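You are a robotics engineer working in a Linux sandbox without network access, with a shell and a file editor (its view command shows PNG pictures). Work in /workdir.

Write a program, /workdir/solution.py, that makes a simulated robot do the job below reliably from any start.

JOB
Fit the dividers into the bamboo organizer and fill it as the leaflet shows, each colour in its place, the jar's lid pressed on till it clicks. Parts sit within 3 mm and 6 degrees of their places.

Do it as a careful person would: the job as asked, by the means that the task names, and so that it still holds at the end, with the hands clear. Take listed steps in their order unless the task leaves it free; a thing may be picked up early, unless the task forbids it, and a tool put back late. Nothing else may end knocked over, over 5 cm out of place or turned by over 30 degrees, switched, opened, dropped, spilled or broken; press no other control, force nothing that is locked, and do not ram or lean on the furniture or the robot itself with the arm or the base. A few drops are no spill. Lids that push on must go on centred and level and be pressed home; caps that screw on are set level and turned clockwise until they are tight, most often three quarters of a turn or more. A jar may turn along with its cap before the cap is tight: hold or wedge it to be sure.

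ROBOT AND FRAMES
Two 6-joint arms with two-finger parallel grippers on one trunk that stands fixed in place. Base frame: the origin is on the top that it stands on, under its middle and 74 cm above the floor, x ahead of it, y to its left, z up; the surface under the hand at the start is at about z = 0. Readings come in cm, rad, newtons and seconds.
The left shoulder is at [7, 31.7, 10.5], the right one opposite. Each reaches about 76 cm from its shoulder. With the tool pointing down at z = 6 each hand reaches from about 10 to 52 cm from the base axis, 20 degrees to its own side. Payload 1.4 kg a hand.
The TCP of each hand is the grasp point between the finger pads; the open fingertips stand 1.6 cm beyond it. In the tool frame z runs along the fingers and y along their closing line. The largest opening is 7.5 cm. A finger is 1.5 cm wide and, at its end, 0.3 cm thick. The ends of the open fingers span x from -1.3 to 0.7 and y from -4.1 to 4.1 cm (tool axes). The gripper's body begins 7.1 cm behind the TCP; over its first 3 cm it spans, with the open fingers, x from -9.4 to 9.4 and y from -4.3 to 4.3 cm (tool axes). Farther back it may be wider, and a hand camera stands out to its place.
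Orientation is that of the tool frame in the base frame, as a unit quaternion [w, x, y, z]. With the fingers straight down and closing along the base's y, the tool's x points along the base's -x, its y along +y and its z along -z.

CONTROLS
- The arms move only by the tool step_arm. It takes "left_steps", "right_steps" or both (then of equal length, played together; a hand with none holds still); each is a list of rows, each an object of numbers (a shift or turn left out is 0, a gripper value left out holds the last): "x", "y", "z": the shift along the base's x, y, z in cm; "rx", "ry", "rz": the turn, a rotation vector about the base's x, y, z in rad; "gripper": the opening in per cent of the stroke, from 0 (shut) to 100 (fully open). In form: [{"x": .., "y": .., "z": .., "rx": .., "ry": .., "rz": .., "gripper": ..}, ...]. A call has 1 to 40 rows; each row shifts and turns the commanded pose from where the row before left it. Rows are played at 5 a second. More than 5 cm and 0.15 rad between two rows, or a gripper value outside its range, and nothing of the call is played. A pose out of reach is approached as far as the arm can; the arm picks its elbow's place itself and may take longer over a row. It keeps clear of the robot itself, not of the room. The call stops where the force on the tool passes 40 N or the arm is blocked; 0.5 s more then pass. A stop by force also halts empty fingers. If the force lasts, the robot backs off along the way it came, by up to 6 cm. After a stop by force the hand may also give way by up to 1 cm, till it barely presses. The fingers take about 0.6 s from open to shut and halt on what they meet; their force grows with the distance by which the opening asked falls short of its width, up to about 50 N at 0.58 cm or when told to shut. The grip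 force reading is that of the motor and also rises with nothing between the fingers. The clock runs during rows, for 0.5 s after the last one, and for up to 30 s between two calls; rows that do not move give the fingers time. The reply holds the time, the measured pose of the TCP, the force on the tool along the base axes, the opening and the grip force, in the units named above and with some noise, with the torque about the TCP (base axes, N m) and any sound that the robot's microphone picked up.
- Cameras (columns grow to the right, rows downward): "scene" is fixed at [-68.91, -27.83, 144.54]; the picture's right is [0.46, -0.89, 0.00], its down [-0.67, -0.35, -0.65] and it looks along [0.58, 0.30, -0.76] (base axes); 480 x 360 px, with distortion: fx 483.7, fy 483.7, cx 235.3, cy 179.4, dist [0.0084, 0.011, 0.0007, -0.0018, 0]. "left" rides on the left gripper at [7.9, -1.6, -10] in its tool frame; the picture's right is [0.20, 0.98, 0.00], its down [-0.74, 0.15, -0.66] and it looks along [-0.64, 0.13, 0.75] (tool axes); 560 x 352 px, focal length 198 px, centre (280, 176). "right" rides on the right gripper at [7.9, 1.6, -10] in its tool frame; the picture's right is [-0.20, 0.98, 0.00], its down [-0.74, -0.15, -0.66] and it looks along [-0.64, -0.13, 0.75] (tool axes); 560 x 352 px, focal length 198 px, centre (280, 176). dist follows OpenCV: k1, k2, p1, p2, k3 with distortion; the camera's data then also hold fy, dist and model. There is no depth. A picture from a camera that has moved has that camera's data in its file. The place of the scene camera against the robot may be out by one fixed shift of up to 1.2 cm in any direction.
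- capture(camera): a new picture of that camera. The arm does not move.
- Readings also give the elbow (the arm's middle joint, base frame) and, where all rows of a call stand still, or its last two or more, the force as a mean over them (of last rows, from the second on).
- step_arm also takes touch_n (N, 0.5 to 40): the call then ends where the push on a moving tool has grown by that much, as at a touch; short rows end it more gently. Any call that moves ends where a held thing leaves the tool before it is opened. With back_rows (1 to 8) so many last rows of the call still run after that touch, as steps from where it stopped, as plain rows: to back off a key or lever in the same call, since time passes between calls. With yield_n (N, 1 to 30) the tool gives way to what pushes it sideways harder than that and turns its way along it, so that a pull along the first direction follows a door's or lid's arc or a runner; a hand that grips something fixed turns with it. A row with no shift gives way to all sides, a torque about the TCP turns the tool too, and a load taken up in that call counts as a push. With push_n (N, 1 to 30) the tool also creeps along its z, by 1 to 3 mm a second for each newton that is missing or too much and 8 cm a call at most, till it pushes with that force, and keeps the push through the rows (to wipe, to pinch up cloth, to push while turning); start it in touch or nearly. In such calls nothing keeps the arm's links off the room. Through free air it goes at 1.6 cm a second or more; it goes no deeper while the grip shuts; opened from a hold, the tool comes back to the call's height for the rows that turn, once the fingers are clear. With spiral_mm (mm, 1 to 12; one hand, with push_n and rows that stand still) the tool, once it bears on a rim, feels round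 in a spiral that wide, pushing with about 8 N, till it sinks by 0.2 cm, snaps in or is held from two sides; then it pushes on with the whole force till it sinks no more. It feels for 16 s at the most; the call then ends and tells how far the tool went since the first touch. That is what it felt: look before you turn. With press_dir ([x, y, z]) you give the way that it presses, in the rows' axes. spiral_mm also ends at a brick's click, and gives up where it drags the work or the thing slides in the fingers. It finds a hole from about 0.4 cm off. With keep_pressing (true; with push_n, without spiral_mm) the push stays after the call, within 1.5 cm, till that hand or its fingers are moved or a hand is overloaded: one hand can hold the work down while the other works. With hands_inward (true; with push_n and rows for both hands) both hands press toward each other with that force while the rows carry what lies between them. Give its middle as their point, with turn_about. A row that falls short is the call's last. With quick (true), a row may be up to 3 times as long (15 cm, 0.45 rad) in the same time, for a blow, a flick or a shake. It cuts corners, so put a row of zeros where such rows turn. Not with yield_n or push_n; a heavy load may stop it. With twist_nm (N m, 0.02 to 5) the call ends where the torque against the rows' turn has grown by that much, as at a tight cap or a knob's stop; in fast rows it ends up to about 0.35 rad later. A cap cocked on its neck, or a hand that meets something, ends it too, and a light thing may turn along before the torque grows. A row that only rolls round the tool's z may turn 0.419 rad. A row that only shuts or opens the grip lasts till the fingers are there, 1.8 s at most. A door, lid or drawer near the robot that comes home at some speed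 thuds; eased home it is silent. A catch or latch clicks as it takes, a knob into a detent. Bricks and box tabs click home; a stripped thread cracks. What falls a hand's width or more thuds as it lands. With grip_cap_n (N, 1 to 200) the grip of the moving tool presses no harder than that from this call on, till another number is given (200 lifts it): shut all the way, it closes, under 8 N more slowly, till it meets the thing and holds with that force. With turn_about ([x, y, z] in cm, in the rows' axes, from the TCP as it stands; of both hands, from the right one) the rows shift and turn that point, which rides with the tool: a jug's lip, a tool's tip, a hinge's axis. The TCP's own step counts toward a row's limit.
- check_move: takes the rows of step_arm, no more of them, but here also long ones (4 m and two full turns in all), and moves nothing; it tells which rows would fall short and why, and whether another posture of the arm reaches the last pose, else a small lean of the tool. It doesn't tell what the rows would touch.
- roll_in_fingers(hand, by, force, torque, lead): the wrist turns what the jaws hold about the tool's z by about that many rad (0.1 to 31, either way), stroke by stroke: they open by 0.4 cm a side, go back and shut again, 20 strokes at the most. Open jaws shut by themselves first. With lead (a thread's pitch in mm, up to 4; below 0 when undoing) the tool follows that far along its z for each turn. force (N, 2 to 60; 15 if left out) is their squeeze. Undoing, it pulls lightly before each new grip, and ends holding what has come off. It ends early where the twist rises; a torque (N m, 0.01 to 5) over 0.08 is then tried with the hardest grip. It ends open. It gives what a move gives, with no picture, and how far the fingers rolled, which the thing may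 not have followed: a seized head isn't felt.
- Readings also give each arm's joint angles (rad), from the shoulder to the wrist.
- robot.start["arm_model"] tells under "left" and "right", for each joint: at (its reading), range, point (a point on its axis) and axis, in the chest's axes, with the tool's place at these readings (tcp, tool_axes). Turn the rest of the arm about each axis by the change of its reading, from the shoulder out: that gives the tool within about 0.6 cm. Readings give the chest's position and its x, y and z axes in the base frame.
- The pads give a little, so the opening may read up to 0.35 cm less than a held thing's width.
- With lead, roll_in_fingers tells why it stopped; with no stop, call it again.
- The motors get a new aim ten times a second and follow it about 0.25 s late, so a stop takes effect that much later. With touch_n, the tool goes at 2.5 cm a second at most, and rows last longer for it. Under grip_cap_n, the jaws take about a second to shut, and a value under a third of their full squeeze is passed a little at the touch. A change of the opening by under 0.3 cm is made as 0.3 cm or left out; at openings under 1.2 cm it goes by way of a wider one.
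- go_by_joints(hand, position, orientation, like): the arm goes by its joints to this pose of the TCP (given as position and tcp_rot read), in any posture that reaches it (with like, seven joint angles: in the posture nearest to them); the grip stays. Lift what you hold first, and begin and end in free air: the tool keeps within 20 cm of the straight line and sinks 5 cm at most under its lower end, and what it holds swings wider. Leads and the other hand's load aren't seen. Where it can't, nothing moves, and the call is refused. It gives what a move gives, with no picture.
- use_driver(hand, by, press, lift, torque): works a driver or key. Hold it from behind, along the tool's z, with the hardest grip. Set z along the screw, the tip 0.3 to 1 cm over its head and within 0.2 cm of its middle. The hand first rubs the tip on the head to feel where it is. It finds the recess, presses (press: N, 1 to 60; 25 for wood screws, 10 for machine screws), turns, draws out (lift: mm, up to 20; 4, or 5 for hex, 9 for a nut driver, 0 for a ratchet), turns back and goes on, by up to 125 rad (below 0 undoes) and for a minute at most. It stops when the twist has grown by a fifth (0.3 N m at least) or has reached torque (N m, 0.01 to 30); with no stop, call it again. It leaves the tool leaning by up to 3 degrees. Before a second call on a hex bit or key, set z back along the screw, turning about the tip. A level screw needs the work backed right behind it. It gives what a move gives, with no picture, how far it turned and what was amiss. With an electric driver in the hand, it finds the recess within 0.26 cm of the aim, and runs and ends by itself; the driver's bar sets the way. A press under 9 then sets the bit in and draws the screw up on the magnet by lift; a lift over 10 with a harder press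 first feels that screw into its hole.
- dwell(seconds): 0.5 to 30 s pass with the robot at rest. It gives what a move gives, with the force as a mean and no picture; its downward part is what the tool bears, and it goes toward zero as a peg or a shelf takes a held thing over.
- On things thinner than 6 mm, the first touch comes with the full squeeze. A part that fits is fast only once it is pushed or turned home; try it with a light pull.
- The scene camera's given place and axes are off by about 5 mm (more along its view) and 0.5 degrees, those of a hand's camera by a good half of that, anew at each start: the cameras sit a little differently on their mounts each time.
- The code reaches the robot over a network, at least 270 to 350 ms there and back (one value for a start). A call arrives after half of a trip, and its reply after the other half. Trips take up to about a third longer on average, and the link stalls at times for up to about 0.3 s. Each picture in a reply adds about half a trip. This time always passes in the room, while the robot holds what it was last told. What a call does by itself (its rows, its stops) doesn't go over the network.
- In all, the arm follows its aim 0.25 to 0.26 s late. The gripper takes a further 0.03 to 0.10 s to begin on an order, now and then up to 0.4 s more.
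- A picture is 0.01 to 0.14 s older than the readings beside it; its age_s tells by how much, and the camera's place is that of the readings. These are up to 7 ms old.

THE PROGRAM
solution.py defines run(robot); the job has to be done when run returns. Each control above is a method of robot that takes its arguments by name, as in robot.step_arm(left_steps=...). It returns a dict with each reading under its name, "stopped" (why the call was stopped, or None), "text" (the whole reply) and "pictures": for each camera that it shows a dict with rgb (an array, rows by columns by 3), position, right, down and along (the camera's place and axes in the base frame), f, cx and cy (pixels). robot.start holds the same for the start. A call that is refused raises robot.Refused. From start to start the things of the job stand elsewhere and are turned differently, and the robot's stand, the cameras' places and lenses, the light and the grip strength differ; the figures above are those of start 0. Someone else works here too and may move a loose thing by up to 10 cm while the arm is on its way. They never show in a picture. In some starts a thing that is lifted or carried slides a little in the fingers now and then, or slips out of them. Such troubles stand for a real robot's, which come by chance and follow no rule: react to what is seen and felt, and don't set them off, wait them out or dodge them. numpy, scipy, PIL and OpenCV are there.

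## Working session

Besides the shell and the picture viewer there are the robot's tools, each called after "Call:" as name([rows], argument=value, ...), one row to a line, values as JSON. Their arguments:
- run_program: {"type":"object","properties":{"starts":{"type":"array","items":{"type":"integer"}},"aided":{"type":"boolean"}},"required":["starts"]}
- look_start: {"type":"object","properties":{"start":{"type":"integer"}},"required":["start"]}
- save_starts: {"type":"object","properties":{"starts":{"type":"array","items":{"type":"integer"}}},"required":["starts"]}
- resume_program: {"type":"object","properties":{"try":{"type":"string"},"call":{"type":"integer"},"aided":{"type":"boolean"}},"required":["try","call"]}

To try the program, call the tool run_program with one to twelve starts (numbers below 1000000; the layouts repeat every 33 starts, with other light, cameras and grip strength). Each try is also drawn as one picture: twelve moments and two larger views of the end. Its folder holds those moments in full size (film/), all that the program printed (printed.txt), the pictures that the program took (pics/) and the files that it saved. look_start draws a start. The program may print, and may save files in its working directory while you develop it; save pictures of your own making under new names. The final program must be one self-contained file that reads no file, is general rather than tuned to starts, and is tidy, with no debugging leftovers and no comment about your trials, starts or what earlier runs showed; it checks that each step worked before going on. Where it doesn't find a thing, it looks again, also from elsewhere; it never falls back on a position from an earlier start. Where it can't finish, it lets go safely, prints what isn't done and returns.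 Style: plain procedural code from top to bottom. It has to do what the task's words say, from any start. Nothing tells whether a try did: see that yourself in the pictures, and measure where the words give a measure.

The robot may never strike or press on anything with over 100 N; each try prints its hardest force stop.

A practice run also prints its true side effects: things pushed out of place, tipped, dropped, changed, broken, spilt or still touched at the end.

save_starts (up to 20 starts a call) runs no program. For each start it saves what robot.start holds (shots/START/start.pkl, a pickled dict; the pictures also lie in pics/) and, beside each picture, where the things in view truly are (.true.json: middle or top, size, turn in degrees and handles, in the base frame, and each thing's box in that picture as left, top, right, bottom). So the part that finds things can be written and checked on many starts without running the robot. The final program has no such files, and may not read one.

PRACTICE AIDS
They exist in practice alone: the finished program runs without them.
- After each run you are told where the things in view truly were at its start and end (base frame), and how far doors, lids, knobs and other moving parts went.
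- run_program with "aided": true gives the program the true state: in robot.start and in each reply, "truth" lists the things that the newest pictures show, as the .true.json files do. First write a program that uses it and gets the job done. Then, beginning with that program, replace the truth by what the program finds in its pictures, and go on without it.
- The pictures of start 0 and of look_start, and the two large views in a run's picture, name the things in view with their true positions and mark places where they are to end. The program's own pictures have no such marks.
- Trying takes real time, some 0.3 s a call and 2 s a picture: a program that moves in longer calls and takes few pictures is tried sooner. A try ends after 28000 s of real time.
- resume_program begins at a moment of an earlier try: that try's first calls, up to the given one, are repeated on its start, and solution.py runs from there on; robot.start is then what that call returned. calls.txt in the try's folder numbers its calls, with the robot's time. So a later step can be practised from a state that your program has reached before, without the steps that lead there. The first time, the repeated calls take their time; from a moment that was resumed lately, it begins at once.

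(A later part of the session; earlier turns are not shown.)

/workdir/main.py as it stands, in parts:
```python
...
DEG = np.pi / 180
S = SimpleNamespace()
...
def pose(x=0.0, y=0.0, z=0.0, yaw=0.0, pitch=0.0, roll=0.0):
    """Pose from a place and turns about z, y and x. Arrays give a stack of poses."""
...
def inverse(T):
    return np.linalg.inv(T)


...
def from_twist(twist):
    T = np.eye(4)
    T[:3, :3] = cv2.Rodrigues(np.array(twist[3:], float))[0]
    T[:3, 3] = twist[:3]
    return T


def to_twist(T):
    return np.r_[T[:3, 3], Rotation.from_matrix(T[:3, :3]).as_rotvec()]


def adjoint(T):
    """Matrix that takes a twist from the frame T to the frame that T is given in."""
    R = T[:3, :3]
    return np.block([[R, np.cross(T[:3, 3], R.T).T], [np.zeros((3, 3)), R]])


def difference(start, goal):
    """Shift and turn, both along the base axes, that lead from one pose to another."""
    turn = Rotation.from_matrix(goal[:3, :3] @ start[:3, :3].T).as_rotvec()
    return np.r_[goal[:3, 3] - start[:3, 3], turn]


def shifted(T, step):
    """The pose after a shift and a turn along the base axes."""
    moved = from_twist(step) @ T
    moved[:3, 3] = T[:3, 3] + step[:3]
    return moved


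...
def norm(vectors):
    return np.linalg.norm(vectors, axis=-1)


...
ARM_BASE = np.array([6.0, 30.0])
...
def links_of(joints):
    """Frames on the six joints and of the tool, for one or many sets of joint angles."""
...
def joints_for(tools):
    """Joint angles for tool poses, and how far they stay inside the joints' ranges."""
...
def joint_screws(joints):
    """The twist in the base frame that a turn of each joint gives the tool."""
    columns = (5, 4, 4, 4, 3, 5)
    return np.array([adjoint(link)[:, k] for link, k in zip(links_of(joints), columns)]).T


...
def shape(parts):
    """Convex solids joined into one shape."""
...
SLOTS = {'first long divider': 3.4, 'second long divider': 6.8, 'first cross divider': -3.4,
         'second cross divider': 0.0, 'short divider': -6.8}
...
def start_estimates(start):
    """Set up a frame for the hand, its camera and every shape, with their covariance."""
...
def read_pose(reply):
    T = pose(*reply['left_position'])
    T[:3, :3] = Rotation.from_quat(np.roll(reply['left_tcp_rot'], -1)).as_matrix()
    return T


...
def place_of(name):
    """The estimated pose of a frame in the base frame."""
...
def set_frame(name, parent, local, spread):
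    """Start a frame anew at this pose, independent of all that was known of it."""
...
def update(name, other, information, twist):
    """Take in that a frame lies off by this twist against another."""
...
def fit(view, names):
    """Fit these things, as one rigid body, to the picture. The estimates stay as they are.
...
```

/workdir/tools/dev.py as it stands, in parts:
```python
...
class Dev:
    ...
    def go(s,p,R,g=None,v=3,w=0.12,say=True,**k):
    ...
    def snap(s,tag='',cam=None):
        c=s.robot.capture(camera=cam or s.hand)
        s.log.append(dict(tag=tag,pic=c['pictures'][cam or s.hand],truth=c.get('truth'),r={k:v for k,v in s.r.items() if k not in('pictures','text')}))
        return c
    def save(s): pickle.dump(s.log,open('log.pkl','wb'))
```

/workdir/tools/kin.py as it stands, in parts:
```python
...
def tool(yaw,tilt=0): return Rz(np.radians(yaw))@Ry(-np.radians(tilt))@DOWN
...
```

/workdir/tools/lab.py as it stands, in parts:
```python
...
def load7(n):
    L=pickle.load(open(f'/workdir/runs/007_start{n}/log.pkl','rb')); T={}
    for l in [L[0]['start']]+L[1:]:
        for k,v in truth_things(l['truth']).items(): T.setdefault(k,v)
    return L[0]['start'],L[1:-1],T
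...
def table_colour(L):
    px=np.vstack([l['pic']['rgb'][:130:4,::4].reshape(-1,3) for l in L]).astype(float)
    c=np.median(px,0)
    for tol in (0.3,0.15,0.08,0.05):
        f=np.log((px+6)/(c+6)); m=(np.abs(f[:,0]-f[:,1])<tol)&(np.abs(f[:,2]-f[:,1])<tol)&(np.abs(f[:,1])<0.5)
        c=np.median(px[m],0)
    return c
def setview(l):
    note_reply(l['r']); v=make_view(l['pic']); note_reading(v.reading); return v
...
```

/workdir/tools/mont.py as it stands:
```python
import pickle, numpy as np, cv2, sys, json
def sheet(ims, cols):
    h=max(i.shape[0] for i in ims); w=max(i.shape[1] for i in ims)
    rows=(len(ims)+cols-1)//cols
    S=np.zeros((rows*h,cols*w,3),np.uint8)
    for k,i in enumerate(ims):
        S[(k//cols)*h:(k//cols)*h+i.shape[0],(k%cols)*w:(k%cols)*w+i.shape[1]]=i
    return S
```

```bash
cd /workdir/tools; export OMP_NUM_THREADS=1 OPENBLAS_NUM_THREADS=1; cat > cal2.py <<'EOF'
from lab import *
np.set_printoptions(precision=1,formatter={'float':lambda x:'%5.1f'%x})
for st in (35,19):
    D=pickle.load(open(f'/workdir/v/cal{st}.pkl','rb')); print(st); D.sort(key=lambda d:d['l']['r']['t']); q0=np.zeros(6)
    for d in D:
        sd=np.sqrt(np.diag(d['cov'])); q=joints_for(d['reading'])[0]; dq=q-q0; q0=q
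        if sd[3:].max()>0.25*DEG: continue
        tw=to_twist(inverse(d['reading'])@d['hand']); e=np.linalg.solve(adjoint(inverse(d['reading']))@joint_screws(q),tw)
        df=difference(read_pose(d['l']['r']),d['reading'])
        print(' q',(q/DEG).round().astype(int),'dq',(dq/DEG).round().astype(int),'err',e/DEG,'mv %.2f %.2f'%(norm(df[:3]),norm(df[3:])/DEG),d['l']['pic']['age_s'],d['l']['r']['t'])
EOF
python3 cal2.py
```

```text
35
 q [ 0  7 90 73 90  0] dq [ 0  7 90 73 90  0] err [ -1.2   2.3  -2.7   4.4  -1.1  -0.2] mv 0.03 0.13 0.049 1.3
 q [13 45 42 62 90  0] dq [ 12  38 -47 -11   0   0] err [ -0.4   2.2  -3.3   5.2  -1.6   0.8] mv 0.12 0.28 0.042 4.7
 q [16 45 44 56 90  0] dq [ 3  0  1 -6  0 -1] err [ -0.4   1.9  -2.7   4.9  -1.4   0.9] mv 0.06 0.05 0.044 6.7
 q [ 20  47  44  55 109  28] dq [ 14 -11  22  -9  40  55] err [ -0.7   3.2  -5.5   5.8  -1.5   1.0] mv 0.08 0.04 0.049 12.2
 q [28 51 29 78 91  0] dq [  8   4 -15  23 -19 -27] err [ -0.0   0.3   0.5   3.1  -1.4   1.2] mv 0.07 0.07 0.03 15.1
 q [28 30 58 80 90  0] dq [  0 -20  29   2   0   0] err [ -0.5   2.9  -8.3   6.1  -2.1   0.9] mv 0.37 1.02 0.046 17.4
 q [ 24  26  74  58  75 -20] dq [  5 -27  48 -21   5  30] err [  0.4   1.4  -7.1   4.7  -1.4   1.5] mv 0.22 0.34 0.042 23.1
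 q [ 39  47  39  78 122  62] dq [ 4  1  0  3 14 22] err [ -0.3   5.8  -9.5   8.3  -1.8   0.9] mv 0.06 0.09 0.044 28.8
 q [28 30 63 82 91  0] dq [-11 -17  24   4 -31 -61] err [ -0.4   3.1  -5.3   6.4  -1.9   1.0] mv 0.09 0.14 0.024 32.1
 q [28 51 29 78 90  0] dq [  0  22 -35  -4  -1   0] err [  0.0   1.2   2.2   4.4  -1.2   1.4] mv 0.44 0.27 0.05 34.5
 q [19  7 92 73 90 -1] dq [ -8 -44  63  -5   0  -1] err [ -0.5   2.1  -6.2   4.9  -1.8   0.7] mv 0.06 0.08 0.031 37.4
 q [40 16 82 72 90  0] dq [21  9 -9 -1  0  1] err [  0.4   1.8  -2.8   5.2  -1.6   1.7] mv 0.08 0.17 0.021 39.9
 q [55 15 83 67 90  0] dq [14 -1  1 -5  0  0] err [  0.8   1.2  -1.6   4.9  -1.5   2.2] mv 0.10 0.16 0.027 42.2
 q [64  7 93 71 95 28] dq [ 9 -8 10  4  5 28] err [  0.6   1.4  -1.7   4.9  -1.7   2.1] mv 0.08 0.08 0.049 44.5
 q [ 70  -3 104  79  90  25] dq [  6 -10  11   8  -4  -3] err [  1.5   1.3  -1.8   5.0  -1.9   2.6] mv 0.07 0.15 0.021 46.7
 q [ 50 -10 105  75  90   0] dq [-20  -7   1  -4   0 -25] err [  1.3   1.5  -1.8   4.8  -1.5   2.6] mv 0.12 0.17 0.027 49.0
 q [ 35   1 103  77  89 -35] dq [-14  11  -2   1  -1 -35] err [  1.2   1.6  -2.5   4.7  -1.6   2.3] mv 0.12 0.10 0.029 51.2
 q [ 25   1 102  77  90  34] dq [-11   0   0   1   1  69] err [ -0.7   3.0  -4.0   5.1  -1.8   0.7] mv 0.04 0.12 0.037 54.9
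 q [ 10  -6 107  79  90   0] dq [-14  -8   5   2   0 -34] err [ -1.0   2.4  -3.3   4.6  -1.7   0.2] mv 0.04 0.12 0.019 57.1
 q [42 12 89 75 99 67] dq [ 32  18 -18  -4   9  66] err [ -0.1   3.5  -4.6   5.8  -1.8   1.3] mv 0.07 0.12 0.047 60.0
19
 q [ 0  6 92 72 90  0] dq [ 0  6 92 72 90  0] err [ -0.5   2.8  -3.0   4.5  -0.3   0.9] mv 0.03 0.09 0.031 1.3
 q [13 46 38 66 90  0] dq [ 12  40 -54  -7   0   0] err [  0.1   4.4  -5.7   7.0  -0.3   1.5] mv 0.14 0.22 0.04 4.6
 q [16 46 44 56 90  0] dq [ 3  0  6 -9  0  0] err [  0.2   3.4  -4.0   5.0  -0.1   1.7] mv 0.08 0.16 0.034 6.7
 q [  6  58  22  64  69 -27] dq [-10  12 -22   8 -21 -27] err [ -0.2 -33.8  78.1 -36.2  -0.5   1.7] mv 0.35 0.41 0.023 9.1
 q [33 42 42 69 89  1] dq [ 13  -5  -2  14 -21 -26] err [  0.6   3.6  -4.3   5.5  -0.4   2.1] mv 0.08 0.12 0.038 15.2
 q [33 34 52 74 90  0] dq [ 1 -8 10  6  0 -1] err [  0.8   3.3  -3.8   5.1  -0.4   2.1] mv 0.11 0.09 0.022 17.2
 q [ 24  44  44  73  66 -50] dq [ -9   9  -8  -1 -23 -50] err [  0.5   5.0  -7.4   7.7  -0.7   2.3] mv 0.20 0.11 0.039 20.0
 q [ 31  35  60  57  78 -20] dq [  7  -8  16 -16  12  30] err [  0.7   3.5  -4.0   5.6  -0.4   2.4] mv 0.09 0.20 0.022 22.5
 q [ 41  48  35  77 106  39] dq [  9  13 -25  20  28  59] err [  0.5   5.0  -7.1   6.9  -1.0   2.3] mv 0.06 0.15 0.04 25.6
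 q [ 44  48  37  80 121  62] dq [ 4  0  2  3 15 22] err [  0.6   5.6  -7.8   6.9  -1.0   2.5] mv 0.04 0.03 0.021 27.9
 q [33 33 58 79 90  0] dq [-11 -15  21  -1 -31 -61] err [  0.6   4.0  -5.3   6.3  -0.8   2.3] mv 0.06 0.12 0.046 31.1
 q [55 15 84 67 90  0] dq [15  0  0 -4  0  0] err [  1.4   2.8  -2.0   4.7  -0.8   3.2] mv 0.09 0.17 0.033 41.1
 q [64  7 94 71 95 28] dq [ 9 -8 10  4  5 28] err [  1.6   2.3  -1.2   4.3  -0.7   3.4] mv 0.07 0.11 0.031 43.3
 q [ 70  -3 104  79  90  26] dq [  6 -10  10   8  -4  -2] err [  2.5   1.7  -0.5   3.9  -1.1   4.0] mv 0.09 0.17 0.032 45.5
 q [ 50 -11 105  76  90   0] dq [-20  -8   1  -3   0 -25] err [  2.0   2.4  -1.3   4.2  -0.7   3.7] mv 0.10 0.19 0.027 47.8
 q [ 36   1 103  76  89 -34] dq [-14  11  -2   0  -1 -34] err [  1.6   3.0  -2.6   4.3  -0.9   3.1] mv 0.09 0.22 0.029 50.0
 q [ 24   1 102  77  90  33] dq [-12   1  -1   0   1  67] err [ -0.1   3.3  -3.2   4.2  -1.0   1.6] mv 0.05 0.13 0.038 53.7
 q [ 10  -6 107  79  90   0] dq [-14  -7   5   2   0 -33] err [ -0.4   3.0  -2.8   4.0  -0.7   1.1] mv 0.03 0.12 0.023 55.9
 q [43 13 87 76 99 67] dq [ 33  19 -20  -3   9  66] err [  0.6   3.3  -3.0   4.3  -1.0   2.3] mv 0.02 0.01 0.033 58.7
```

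```bash
cd /workdir && cat > solution.py <<'EOF'
import sys; sys.path.insert(0,'/workdir/tools')
from dev import *
def run(robot):
    D=Dev(robot); D.log.append(dict(tag='start',start=robot.start))
    T={t['name']:t for t in robot.start['truth']}
    o=np.array(T['bamboo organizer']['centre'][:2]); b=np.array([6,30.])
    ao=np.degrees(np.arctan2(*(o-b)[::-1]))
    def pol(r,az,z,dy,tilt,v,w):
        p=np.r_[b+r*np.array([np.cos(np.radians(az)),np.sin(np.radians(az))]),z]
        D.go(p,tool(az+dy,tilt),say=False,v=v,w=w)
        for k in range(4):
            D.snap('org'); c=D.log[-1]['pic']
            print(k,D.r['t'],D.r['left_joint angles'],c['position'],c['age_s'])
            if k>0: D.r=robot.dwell(seconds=0.5)
    for v,w in ((3.5,0.14),(1.5,0.06)):
        pol(30,ao,15,0,10,v,w); pol(48,ao,14,0,20,v,w); pol(40,ao,16,0,10,v,w); pol(48,ao,13,0,20,v,w); pol(30,ao+10,15,0,10,v,w); pol(44,ao,13,-20,30,v,w)
    D.log.append(D.log[-1]); D.save()
EOF
```

```text
(no output)
```

Call:
run_program(starts=[35], aided=true)

```text
start 35: the program ran to its end; ended at 108 s after 96 calls; force stops 0; side effects: none; picture: runs/008_start35/film.png
truly, at the start (base frame, cm): bamboo organizer middle [49.8, 7.1, 2.3], turned -171.0 degrees; long divider middle [75.2, 5.8, 2.5], turned -157.0 degrees; long divider middle [73.8, 8.9, 2.5], turned -157.0 degrees; cross divider middle [72.5, 12.0, 2.5], turned -157.0 degrees; cross divider middle [71.2, 15.2, 2.5], turned -157.0 degrees; short divider middle [69.9, 18.3, 2.5], turned -157.0 degrees; red nail polish middle [45.0, 22.2, 4.0], turned 173.0 degrees; teal nail polish middle [32.1, 14.7, 4.0], turned 151.0 degrees; yellow nail polish middle [17.9, 16.7, 4.0], turned -179.0 degrees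; blue nail polish middle [9.7, 13.8, 4.0], turned -180.0 degrees; lipstick stand middle [28.6, -5.5, 2.7], turned -170.0 degrees; pink lipstick middle [32.3, 1.1, 3.6], turned -171.0 degrees; orange lipstick middle [41.6, -5.2, 3.6], turned 180.0 degrees; purple lipstick middle [26.2, 0.4, 3.6], turned -175.0 degrees; cotton swab jar middle [15.3, 2.6, 3.5], turned 172.0 degrees; jar lid middle [14.4, -7.9, 0.7], turned -170.0 degrees
truly, at the end (base frame, cm): bamboo organizer middle [49.8, 7.1, 2.3], turned -171.0 degrees; long divider middle [75.2, 5.8, 2.5], turned -157.0 degrees; long divider middle [73.8, 8.9, 2.5], turned -157.0 degrees; cross divider middle [72.5, 12.0, 2.5], turned -157.0 degrees; cross divider middle [71.2, 15.2, 2.5], turned -157.0 degrees; short divider middle [69.9, 18.3, 2.5], turned -157.0 degrees; red nail polish middle [45.0, 22.2, 4.0], turned 173.0 degrees; teal nail polish middle [32.1, 14.7, 4.0], turned 151.0 degrees; yellow nail polish middle [17.9, 16.7, 4.0], turned -179.0 degrees; blue nail polish middle [9.7, 13.8, 4.0], turned -180.0 degrees; lipstick stand middle [28.6, -5.5, 2.7], turned -170.0 degrees; pink lipstick middle [32.3, 1.1, 3.6], turned -171.0 degrees; orange lipstick middle [41.6, -5.2, 3.6], turned 180.0 degrees; purple lipstick middle [26.2, 0.4, 3.6], turned -175.0 degrees; cotton swab jar middle [15.3, 2.6, 3.5], turned 172.0 degrees; jar lid middle [14.4, -7.9, 0.7], turned -170.0 degrees
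1 35.6 [0.307, 0.11, 0.0, 1.618, 1.246, 1.571, 0.002] [24.88 22.21 22.9 ] 0.033
2 38.2 [0.307, 0.11, 0.0, 1.618, 1.246, 1.569, 0.0] [24.88 22.21 22.9 ] 0.038
3 40.1 [0.307, 0.11, 0.0, 1.618, 1.246, 1.569, 0.0] [24.88 22.2  22.9 ] 0.039
0 44.2 [0.45, 0.354, 0.0, 1.417, 0.881, 1.388, -0.326] [35.71 16.85 17.82] 0.025
1 44.2 [0.45, 0.354, 0.0, 1.417, 0.881, 1.388, -0.326] [35.71 16.85 17.83] 0.03
2 46.8 [0.45, 0.354, 0.0, 1.417, 0.881, 1.388, -0.326] [35.72 16.85 17.83] 0.041
3 48.7 [0.45, 0.36, 0.0, 1.41, 0.881, 1.388, -0.332] [35.9  16.85 17.87] 0.022
0 53.8 [0.468, 0.115, 0.0, 1.587, 1.265, 1.559, -0.023] [23.67 19.42 23.48] 0.025
1 53.8 [0.468, 0.115, 0.0, 1.587, 1.265, 1.559, -0.023] [23.67 19.42 23.48] 0.041
2 56.2 [0.468, 0.115, 0.0, 1.587, 1.265, 1.559, -0.023] [23.66 19.42 23.48] 0.045
3 58.2 [0.468, 0.115, 0.0, 1.587, 1.265, 1.559, -0.023] [23.66 19.42 23.48] 0.04
0 63.8 [0.485, 0.763, 0.0, 0.705, 1.326, 1.571, 0.005] [38.2  11.03 20.68] 0.035
1 63.8 [0.485, 0.763, 0.0, 0.705, 1.326, 1.571, 0.005] [38.2  11.03 20.68] 0.031
2 66.3 [0.485, 0.763, 0.0, 0.703, 1.326, 1.571, 0.005] [38.2  11.03 20.68] 0.035
3 68.2 [0.487, 0.763, 0.0, 0.703, 1.326, 1.571, 0.005] [38.2  11.02 20.68] 0.019
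0 72.4 [0.48, 0.56, 0.0, 0.946, 1.463, 1.573, 0.005] [32.29 14.4  24.48] 0.042
1 72.4 [0.48, 0.56, 0.0, 0.946, 1.463, 1.573, 0.005] [32.28 14.4  24.48] 0.028
2 74.9 [0.48, 0.56, 0.0, 0.946, 1.463, 1.573, 0.005] [32.28 14.4  24.48] 0.042
3 76.9 [0.48, 0.559, 0.0, 0.948, 1.463, 1.574, 0.005] [32.28 14.4  24.49] 0.023
0 81.1 [0.48, 0.726, 0.0, 0.805, 1.262, 1.571, -0.003] [38.19 11.43 19.82] 0.023
1 81.1 [0.48, 0.726, 0.0, 0.805, 1.262, 1.571, -0.003] [38.18 11.43 19.82] 0.029
2 83.6 [0.48, 0.726, 0.0, 0.805, 1.262, 1.571, -0.003] [38.18 11.43 19.82] 0.04
3 85.6 [0.48, 0.726, 0.0, 0.805, 1.262, 1.571, -0.003] [38.18 11.43 19.81] 0.048
0 91.3 [0.312, 0.127, 0.0, 1.585, 1.253, 1.569, 0.007] [25.36 21.88 23.17] 0.023
1 91.3 [0.312, 0.127, 0.0, 1.585, 1.253, 1.569, 0.007] [25.36 21.88 23.17] 0.039
2 93.8 [0.311, 0.127, 0.0, 1.585, 1.253, 1.569, 0.007] [25.36 21.88 23.17] 0.037
3 95.8 [0.311, 0.127, 0.0, 1.585, 1.253, 1.569, 0.007] [25.35 21.89 23.17] 0.051
0 101.1 [0.438, 0.353, 0.0, 1.422, 0.88, 1.386, -0.342] [35.93 17.4  17.77] 0.018
1 101.1 [0.438, 0.353, 0.0, 1.422, 0.88, 1.386, -0.342] [35.93 17.4  17.77] 0.047
2 103.6 [0.438, 0.353, 0.0, 1.422, 0.88, 1.388, -0.342] [35.94 17.4  17.77] 0.035
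3 105.5 [0.438, 0.353, 0.0, 1.422, 0.88, 1.386, -0.342] [35.94 17.4  17.77] 0.029
```

```bash
cd /workdir/tools; export OMP_NUM_THREADS=1 OPENBLAS_NUM_THREADS=1; cat > cal3.py <<'EOF'
from lab import *
np.set_printoptions(precision=1,formatter={'float':lambda x:'%5.1f'%x})
L=pickle.load(open('/workdir/runs/008_start35/log.pkl','rb')); start=L[0]['start']; L=L[1:-1]; T=load7(35)[2]
start_estimates(start); S.table_colour=table_colour(L)
for n,P in T.items():
    if 'divider' in n: set_frame(n,'rack',pose(0,SLOTS[n],0.5),[.1,.03,.01,.01,.001,.002])
    else: set_frame(n,None,P,[.04,.04,.001,1e-4,1e-4,0.3*DEG])
    S.known.append(n)
set_frame('camera','hand',S.mount,np.zeros(6)); q0=np.zeros(6); row=''
for k,l in enumerate(L):
    v=setview(l); S.arm_error=np.array([0,2.3,-2.8,4.6,-1.5,1])*DEG; S.covariance[:6]=0; S.covariance[:,:6]=0; S.covariance[:6,:6]=np.diag([.5,.5,3,.5,.5,.5])**2*DEG**2
    set_frame('hand','arm',np.eye(4),[.2]*3+[.3*DEG]*3)
    r=fit(v,S.known); update('organizer','camera',r.information,r.twist)
    q=joints_for(v.reading)[0]; df=difference(v.reading,place_of('hand'))
    if k%4==0: print(row); row='dq %s'%((q-q0)/DEG); q0=q
    row+='  | %.2f pitch %.2f z %.2f'%(r.share,(df[3:]@pose(yaw=-q[0])[:3,:3])[1]/DEG,df[2])
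print(row)
EOF
python3 cal3.py; head -20 ../runs/008_start35/printed.txt
```

```text
dq [ 27.8   6.5  91.1  72.9  89.9   0.4]  | 0.93 pitch 4.31 z 0.37  | 0.93 pitch 4.29 z 0.37  | 0.93 pitch 4.30 z 0.38  | 0.93 pitch 4.30 z 0.37
dq [ -0.6  36.4 -48.5   0.9   0.1  -0.8]  | 0.96 pitch 4.07 z -0.37  | 0.96 pitch 4.07 z -0.37  | 0.96 pitch 4.05 z -0.37  | 0.95 pitch 4.03 z -0.37
dq [  0.5  -9.9  10.0  10.0  -0.0   0.1]  | 0.93 pitch 4.09 z 0.13  | 0.93 pitch 4.10 z 0.13  | 0.90 pitch 4.08 z 0.13  | 0.92 pitch 4.08 z 0.13
dq [ -0.4   9.7  -9.0  -9.6   0.1   0.3]  | 0.95 pitch 4.12 z -0.28  | 0.93 pitch 4.13 z -0.28  | 0.94 pitch 4.13 z -0.27  | 0.92 pitch 4.13 z -0.28
dq [ -9.8 -36.4  49.2  -2.9  -0.1   0.0]  | 0.94 pitch 3.97 z 0.38  | 0.96 pitch 3.99 z 0.39  | 0.96 pitch 3.98 z 0.38  | 0.96 pitch 3.98 z 0.38
dq [  8.2  14.2 -11.7 -20.8 -10.4 -18.8]  | 0.93 pitch 4.14 z -0.56  | 0.94 pitch 4.16 z -0.57  | 0.94 pitch 4.16 z -0.57  | 0.91 pitch 4.12 z -0.58
dq [  1.0 -13.8   9.8  21.9   9.7  17.4]  | 0.94 pitch 4.20 z 0.37  | 0.94 pitch 4.20 z 0.37  | 0.94 pitch 4.21 z 0.37  | 0.95 pitch 4.21 z 0.37
dq [  1.1  37.1 -50.6   3.6   0.8   1.7]  | 0.95 pitch 4.11 z -0.33  | 0.94 pitch 4.10 z -0.33  | 0.94 pitch 4.10 z -0.33  | 0.93 pitch 4.12 z -0.33
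dq [ -0.4 -11.6  13.7   7.9   0.1  -0.1]  | 0.90 pitch 4.17 z 0.16  | 0.91 pitch 4.17 z 0.16  | 0.91 pitch 4.16 z 0.16  | 0.92 pitch 4.14 z 0.15
dq [  0.0   9.5  -8.1 -11.5  -0.1  -0.5]  | 0.94 pitch 4.23 z -0.32  | 0.93 pitch 4.22 z -0.32  | 0.92 pitch 4.22 z -0.33  | 0.92 pitch 4.24 z -0.32
dq [ -9.6 -34.4  44.9  -0.6  -0.1   0.6]  | 0.93 pitch 4.02 z 0.33  | 0.92 pitch 4.03 z 0.33  | 0.91 pitch 4.00 z 0.33  | 0.91 pitch 4.03 z 0.35
dq [  7.2  13.1  -9.5 -21.3 -10.4 -20.0]  | 0.90 pitch 4.12 z -0.57  | 0.90 pitch 4.14 z -0.57  | 0.90 pitch 4.13 z -0.57  | 0.90 pitch 4.14 z -0.57
0 1.9 [0.487, 0.112, 0.0, 1.59, 1.272, 1.569, 0.009] [23.16 18.86 23.56] 0.022
1 1.9 [0.487, 0.112, 0.0, 1.59, 1.272, 1.569, 0.009] [23.16 18.86 23.56] 0.037
2 4.5 [0.487, 0.112, 0.0, 1.59, 1.272, 1.569, 0.009] [23.16 18.86 23.56] 0.048
3 6.4 [0.487, 0.112, 0.0, 1.59, 1.272, 1.569, 0.009] [23.16 18.87 23.57] 0.019
0 10.7 [0.476, 0.745, 0.0, 0.754, 1.286, 1.571, -0.005] [38.55 11.39 20.28] 0.039
1 10.7 [0.476, 0.745, 0.0, 0.754, 1.286, 1.571, -0.005] [38.55 11.39 20.28] 0.025
2 13.2 [0.476, 0.745, 0.0, 0.747, 1.286, 1.571, -0.005] [38.56 11.38 20.28] 0.042
3 15.1 [0.476, 0.745, 0.0, 0.747, 1.286, 1.571, -0.005] [38.56 11.38 20.28] 0.03
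0 18.7 [0.485, 0.574, 0.0, 0.92, 1.463, 1.571, -0.003] [32.61 14.14 24.43] 0.044
1 18.7 [0.485, 0.574, 0.0, 0.92, 1.463, 1.571, -0.003] [32.61 14.14 24.43] 0.05
2 21.2 [0.485, 0.574, 0.0, 0.92, 1.463, 1.571, -0.003] [32.61 14.14 24.44] 0.031
3 23.2 [0.485, 0.574, 0.0, 0.92, 1.463, 1.571, -0.003] [32.6  14.14 24.44] 0.045
0 26.8 [0.478, 0.742, 0.0, 0.764, 1.293, 1.573, 0.0] [38.23 11.43 20.15] 0.046
1 26.8 [0.478, 0.742, 0.0, 0.764, 1.293, 1.573, 0.0] [38.23 11.43 20.15] 0.032
2 29.3 [0.478, 0.742, 0.0, 0.764, 1.293, 1.573, 0.0] [38.24 11.43 20.14] 0.039
3 31.3 [0.478, 0.742, 0.0, 0.764, 1.293, 1.573, 0.0] [38.24 11.43 20.14] 0.024
0 35.6 [0.307, 0.11, 0.0, 1.618, 1.246, 1.571, 0.002] [24.88 22.21 22.9 ] 0.044
1 35.6 [0.307, 0.11, 0.0, 1.618, 1.246, 1.571, 0.002] [24.88 22.21 22.9 ] 0.033
2 38.2 [0.307, 0.11, 0.0, 1.618, 1.246, 1.569, 0.0] [24.88 22.21 22.9 ] 0.038
3 40.1 [0.307, 0.11, 0.0, 1.618, 1.246, 1.569, 0.0] [24.88 22.2  22.9 ] 0.039
```

```bash
cd /workdir/tools; export OMP_NUM_THREADS=1 OPENBLAS_NUM_THREADS=1; cat > cal4.py <<'EOF'
from lab import *
np.set_printoptions(precision=1,formatter={'float':lambda x:'%5.2f'%x})
from scipy.optimize import least_squares
def feats(d,dq):
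    rd=d['reading']; q=joints_for(rd)[0]; Sx=joint_screws(q); Ls=links_of(q); g=lambda i:norm((Ls[4][:2,3]*0.7+rd[:2,3]*0.3)-ARM_BASE)-norm(Ls[i][:2,3]-ARM_BASE)
    A=adjoint(rd)
    return dict(off=Sx*DEG, base=np.eye(6)[:,:3], baserot=adjoint(pose(6,30,0))[:,3:]*DEG,
      sag=np.c_[Sx[:,1]*g(1)/30,Sx[:,2]*g(2)/30,Sx[:,3]*g(3)/30]*DEG, scale=Sx*(q-np.array([.5,.3,1.3,1.2,1.57,0]))*DEG, back=Sx*np.tanh(dq/0.02)*DEG*0.3,
      mount=adjoint(rd@d['mount'])*np.array([.3,.3,.3,.4*DEG,.4*DEG,.4*DEG]), toolrot=A[:,3:]*DEG, armshift=adjoint(Ls[0])[:,:3])
DD={}
for st in (1,4,13,19,21,35):
    D=pickle.load(open(f'/workdir/v/cal{st}.pkl','rb')); D.sort(key=lambda d:d['l']['r']['t']); q0=np.zeros(6); out=[]
    for d in D:
        q=joints_for(d['reading'])[0]; dq=q-q0; q0=q
        if np.sqrt(np.diag(d['cov']))[3:].max()>0.2*DEG: continue
        out.append((d,feats(d,dq)))
    DD[st]=out
def trial(keys,show=False):
    msg=''
    for st,out in DD.items():
        W=np.array([1,1,1,15,15,15])
        def res(x,w=W):
            r=[]
            for d,f in out:
                F=np.hstack([f[k] for k in keys if k!='mount']); n=F.shape[1]; t=F@x[:n]; rd=d['reading']
                H=shifted(rd,np.r_[t[:3]+np.cross(t[3:],rd[:3,3]),t[3:]])
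                if 'mount' in keys: H=H@d['mount']@from_twist(x[n:]*np.array([.3,.3,.3,.4*DEG,.4*DEG,.4*DEG]))@inverse(d['mount'])
                r.append(to_twist(inverse(H)@d['hand'])*w)
            return np.array(r)
        n=sum(out[0][1][k].shape[1] for k in keys)
        x=least_squares(lambda x:np.r_[res(x).ravel(),x*0.03],np.zeros(n),loss='cauchy',f_scale=0.15,max_nfev=15).x
        r=res(x,np.array([1,1,1,1/DEG,1/DEG,1/DEG])); r=r[norm(r[:,3:])<1.5]; msg+='  %.3f/%.2f'%(np.sqrt((r[:,:3]**2).mean()),np.sqrt((r[:,3:]**2).mean()))
        if show: print(st,len(r),x,'\n     rms',r.std(0))
    print(keys,msg)
for keys in (['off','mount'],['off','base','mount'],['off','base','baserot','mount'],['off','base','sag','mount'],['off','base','scale','mount'],['off','base','back','mount'],['off','base','armshift','mount'],['off','base','sag','back','mount']): trial(keys)
trial(['off','base','sag','mount'],True)
EOF
time python3 cal4.py
```

```text
['off', 'mount']   0.493/0.37  0.347/0.29  0.295/0.22  0.367/0.36  0.097/0.14  0.382/0.30
['off', 'base', 'mount']   0.115/0.32  0.066/0.20  0.088/0.21  0.118/0.31  0.056/0.14  0.100/0.24
['off', 'base', 'baserot', 'mount']   0.148/0.23  0.057/0.13  0.043/0.10  0.122/0.24  0.047/0.12  0.096/0.18
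['off', 'base', 'sag', 'mount']   0.171/0.35  0.065/0.19  0.087/0.21  0.113/0.30  0.052/0.14  0.099/0.24
['off', 'base', 'scale', 'mount']   0.105/0.31  0.065/0.19  0.086/0.21  0.110/0.31  0.053/0.13  0.099/0.24
['off', 'base', 'back', 'mount']   0.115/0.33  0.055/0.19  0.085/0.21  0.114/0.30  0.055/0.13  0.090/0.24
['off', 'base', 'armshift', 'mount']   0.106/0.32  0.059/0.20  0.087/0.21  0.119/0.30  0.054/0.13  0.100/0.25
['off', 'base', 'sag', 'back', 'mount']   0.165/0.35  0.054/0.19  0.084/0.21  0.110/0.29  0.051/0.14  0.086/0.23
1 22 [-0.03  0.82 -0.13  4.95  1.40 -2.29  1.86  0.49 -0.46 -0.47 -0.61  3.78 -0.92 -0.21 -0.37  0.32  2.32 -1.13] 
     rms [ 0.21  0.07  0.19  0.47  0.32  0.23]
4 18 [-0.09 -0.05 -0.13  3.77 -0.19 -0.71  1.55  0.30 -0.53 -0.01  0.13  0.77 -0.35  0.43 -0.25 -0.76  0.34 -0.79] 
     rms [ 0.05  0.07  0.07  0.25  0.21  0.09]
13 21 [-0.42  0.12 -0.31 -2.83 -0.68  0.10 -1.23 -0.15  0.08 -0.05  0.18  0.54  0.75  0.68 -1.53  0.03  0.02  0.81] 
     rms [ 0.05  0.05  0.13  0.29  0.18  0.13]
19 17 [-0.09  0.74 -1.52  5.93 -0.73  1.80  1.67 -0.24 -0.55  0.06 -0.17  2.51 -0.47 -1.52 -0.63 -0.84  0.47 -0.46] 
     rms [ 0.13  0.05  0.14  0.29  0.40  0.16]
21 19 [ 0.13 -0.20 -0.45 -0.26  0.47  0.96 -0.31 -0.10  0.02  0.32  0.04  0.83  1.21  0.96 -0.83  0.17  0.21  0.29] 
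     rms [ 0.03  0.05  0.07  0.15  0.14  0.13]
35 16 [-0.39  0.78 -2.72  6.49 -1.25  0.76  1.60 -0.04 -1.22 -0.18  0.13  0.20 -0.99 -0.39 -2.82 -1.19  0.45  0.80] 
     rms [ 0.11  0.07  0.11  0.29  0.25  0.14]
['off', 'base', 'sag', 'mount']   0.171/0.35  0.065/0.19  0.087/0.21  0.113/0.30  0.052/0.14  0.099/0.24
real	0m27.752s
user	0m27.533s
sys	0m0.120s
```

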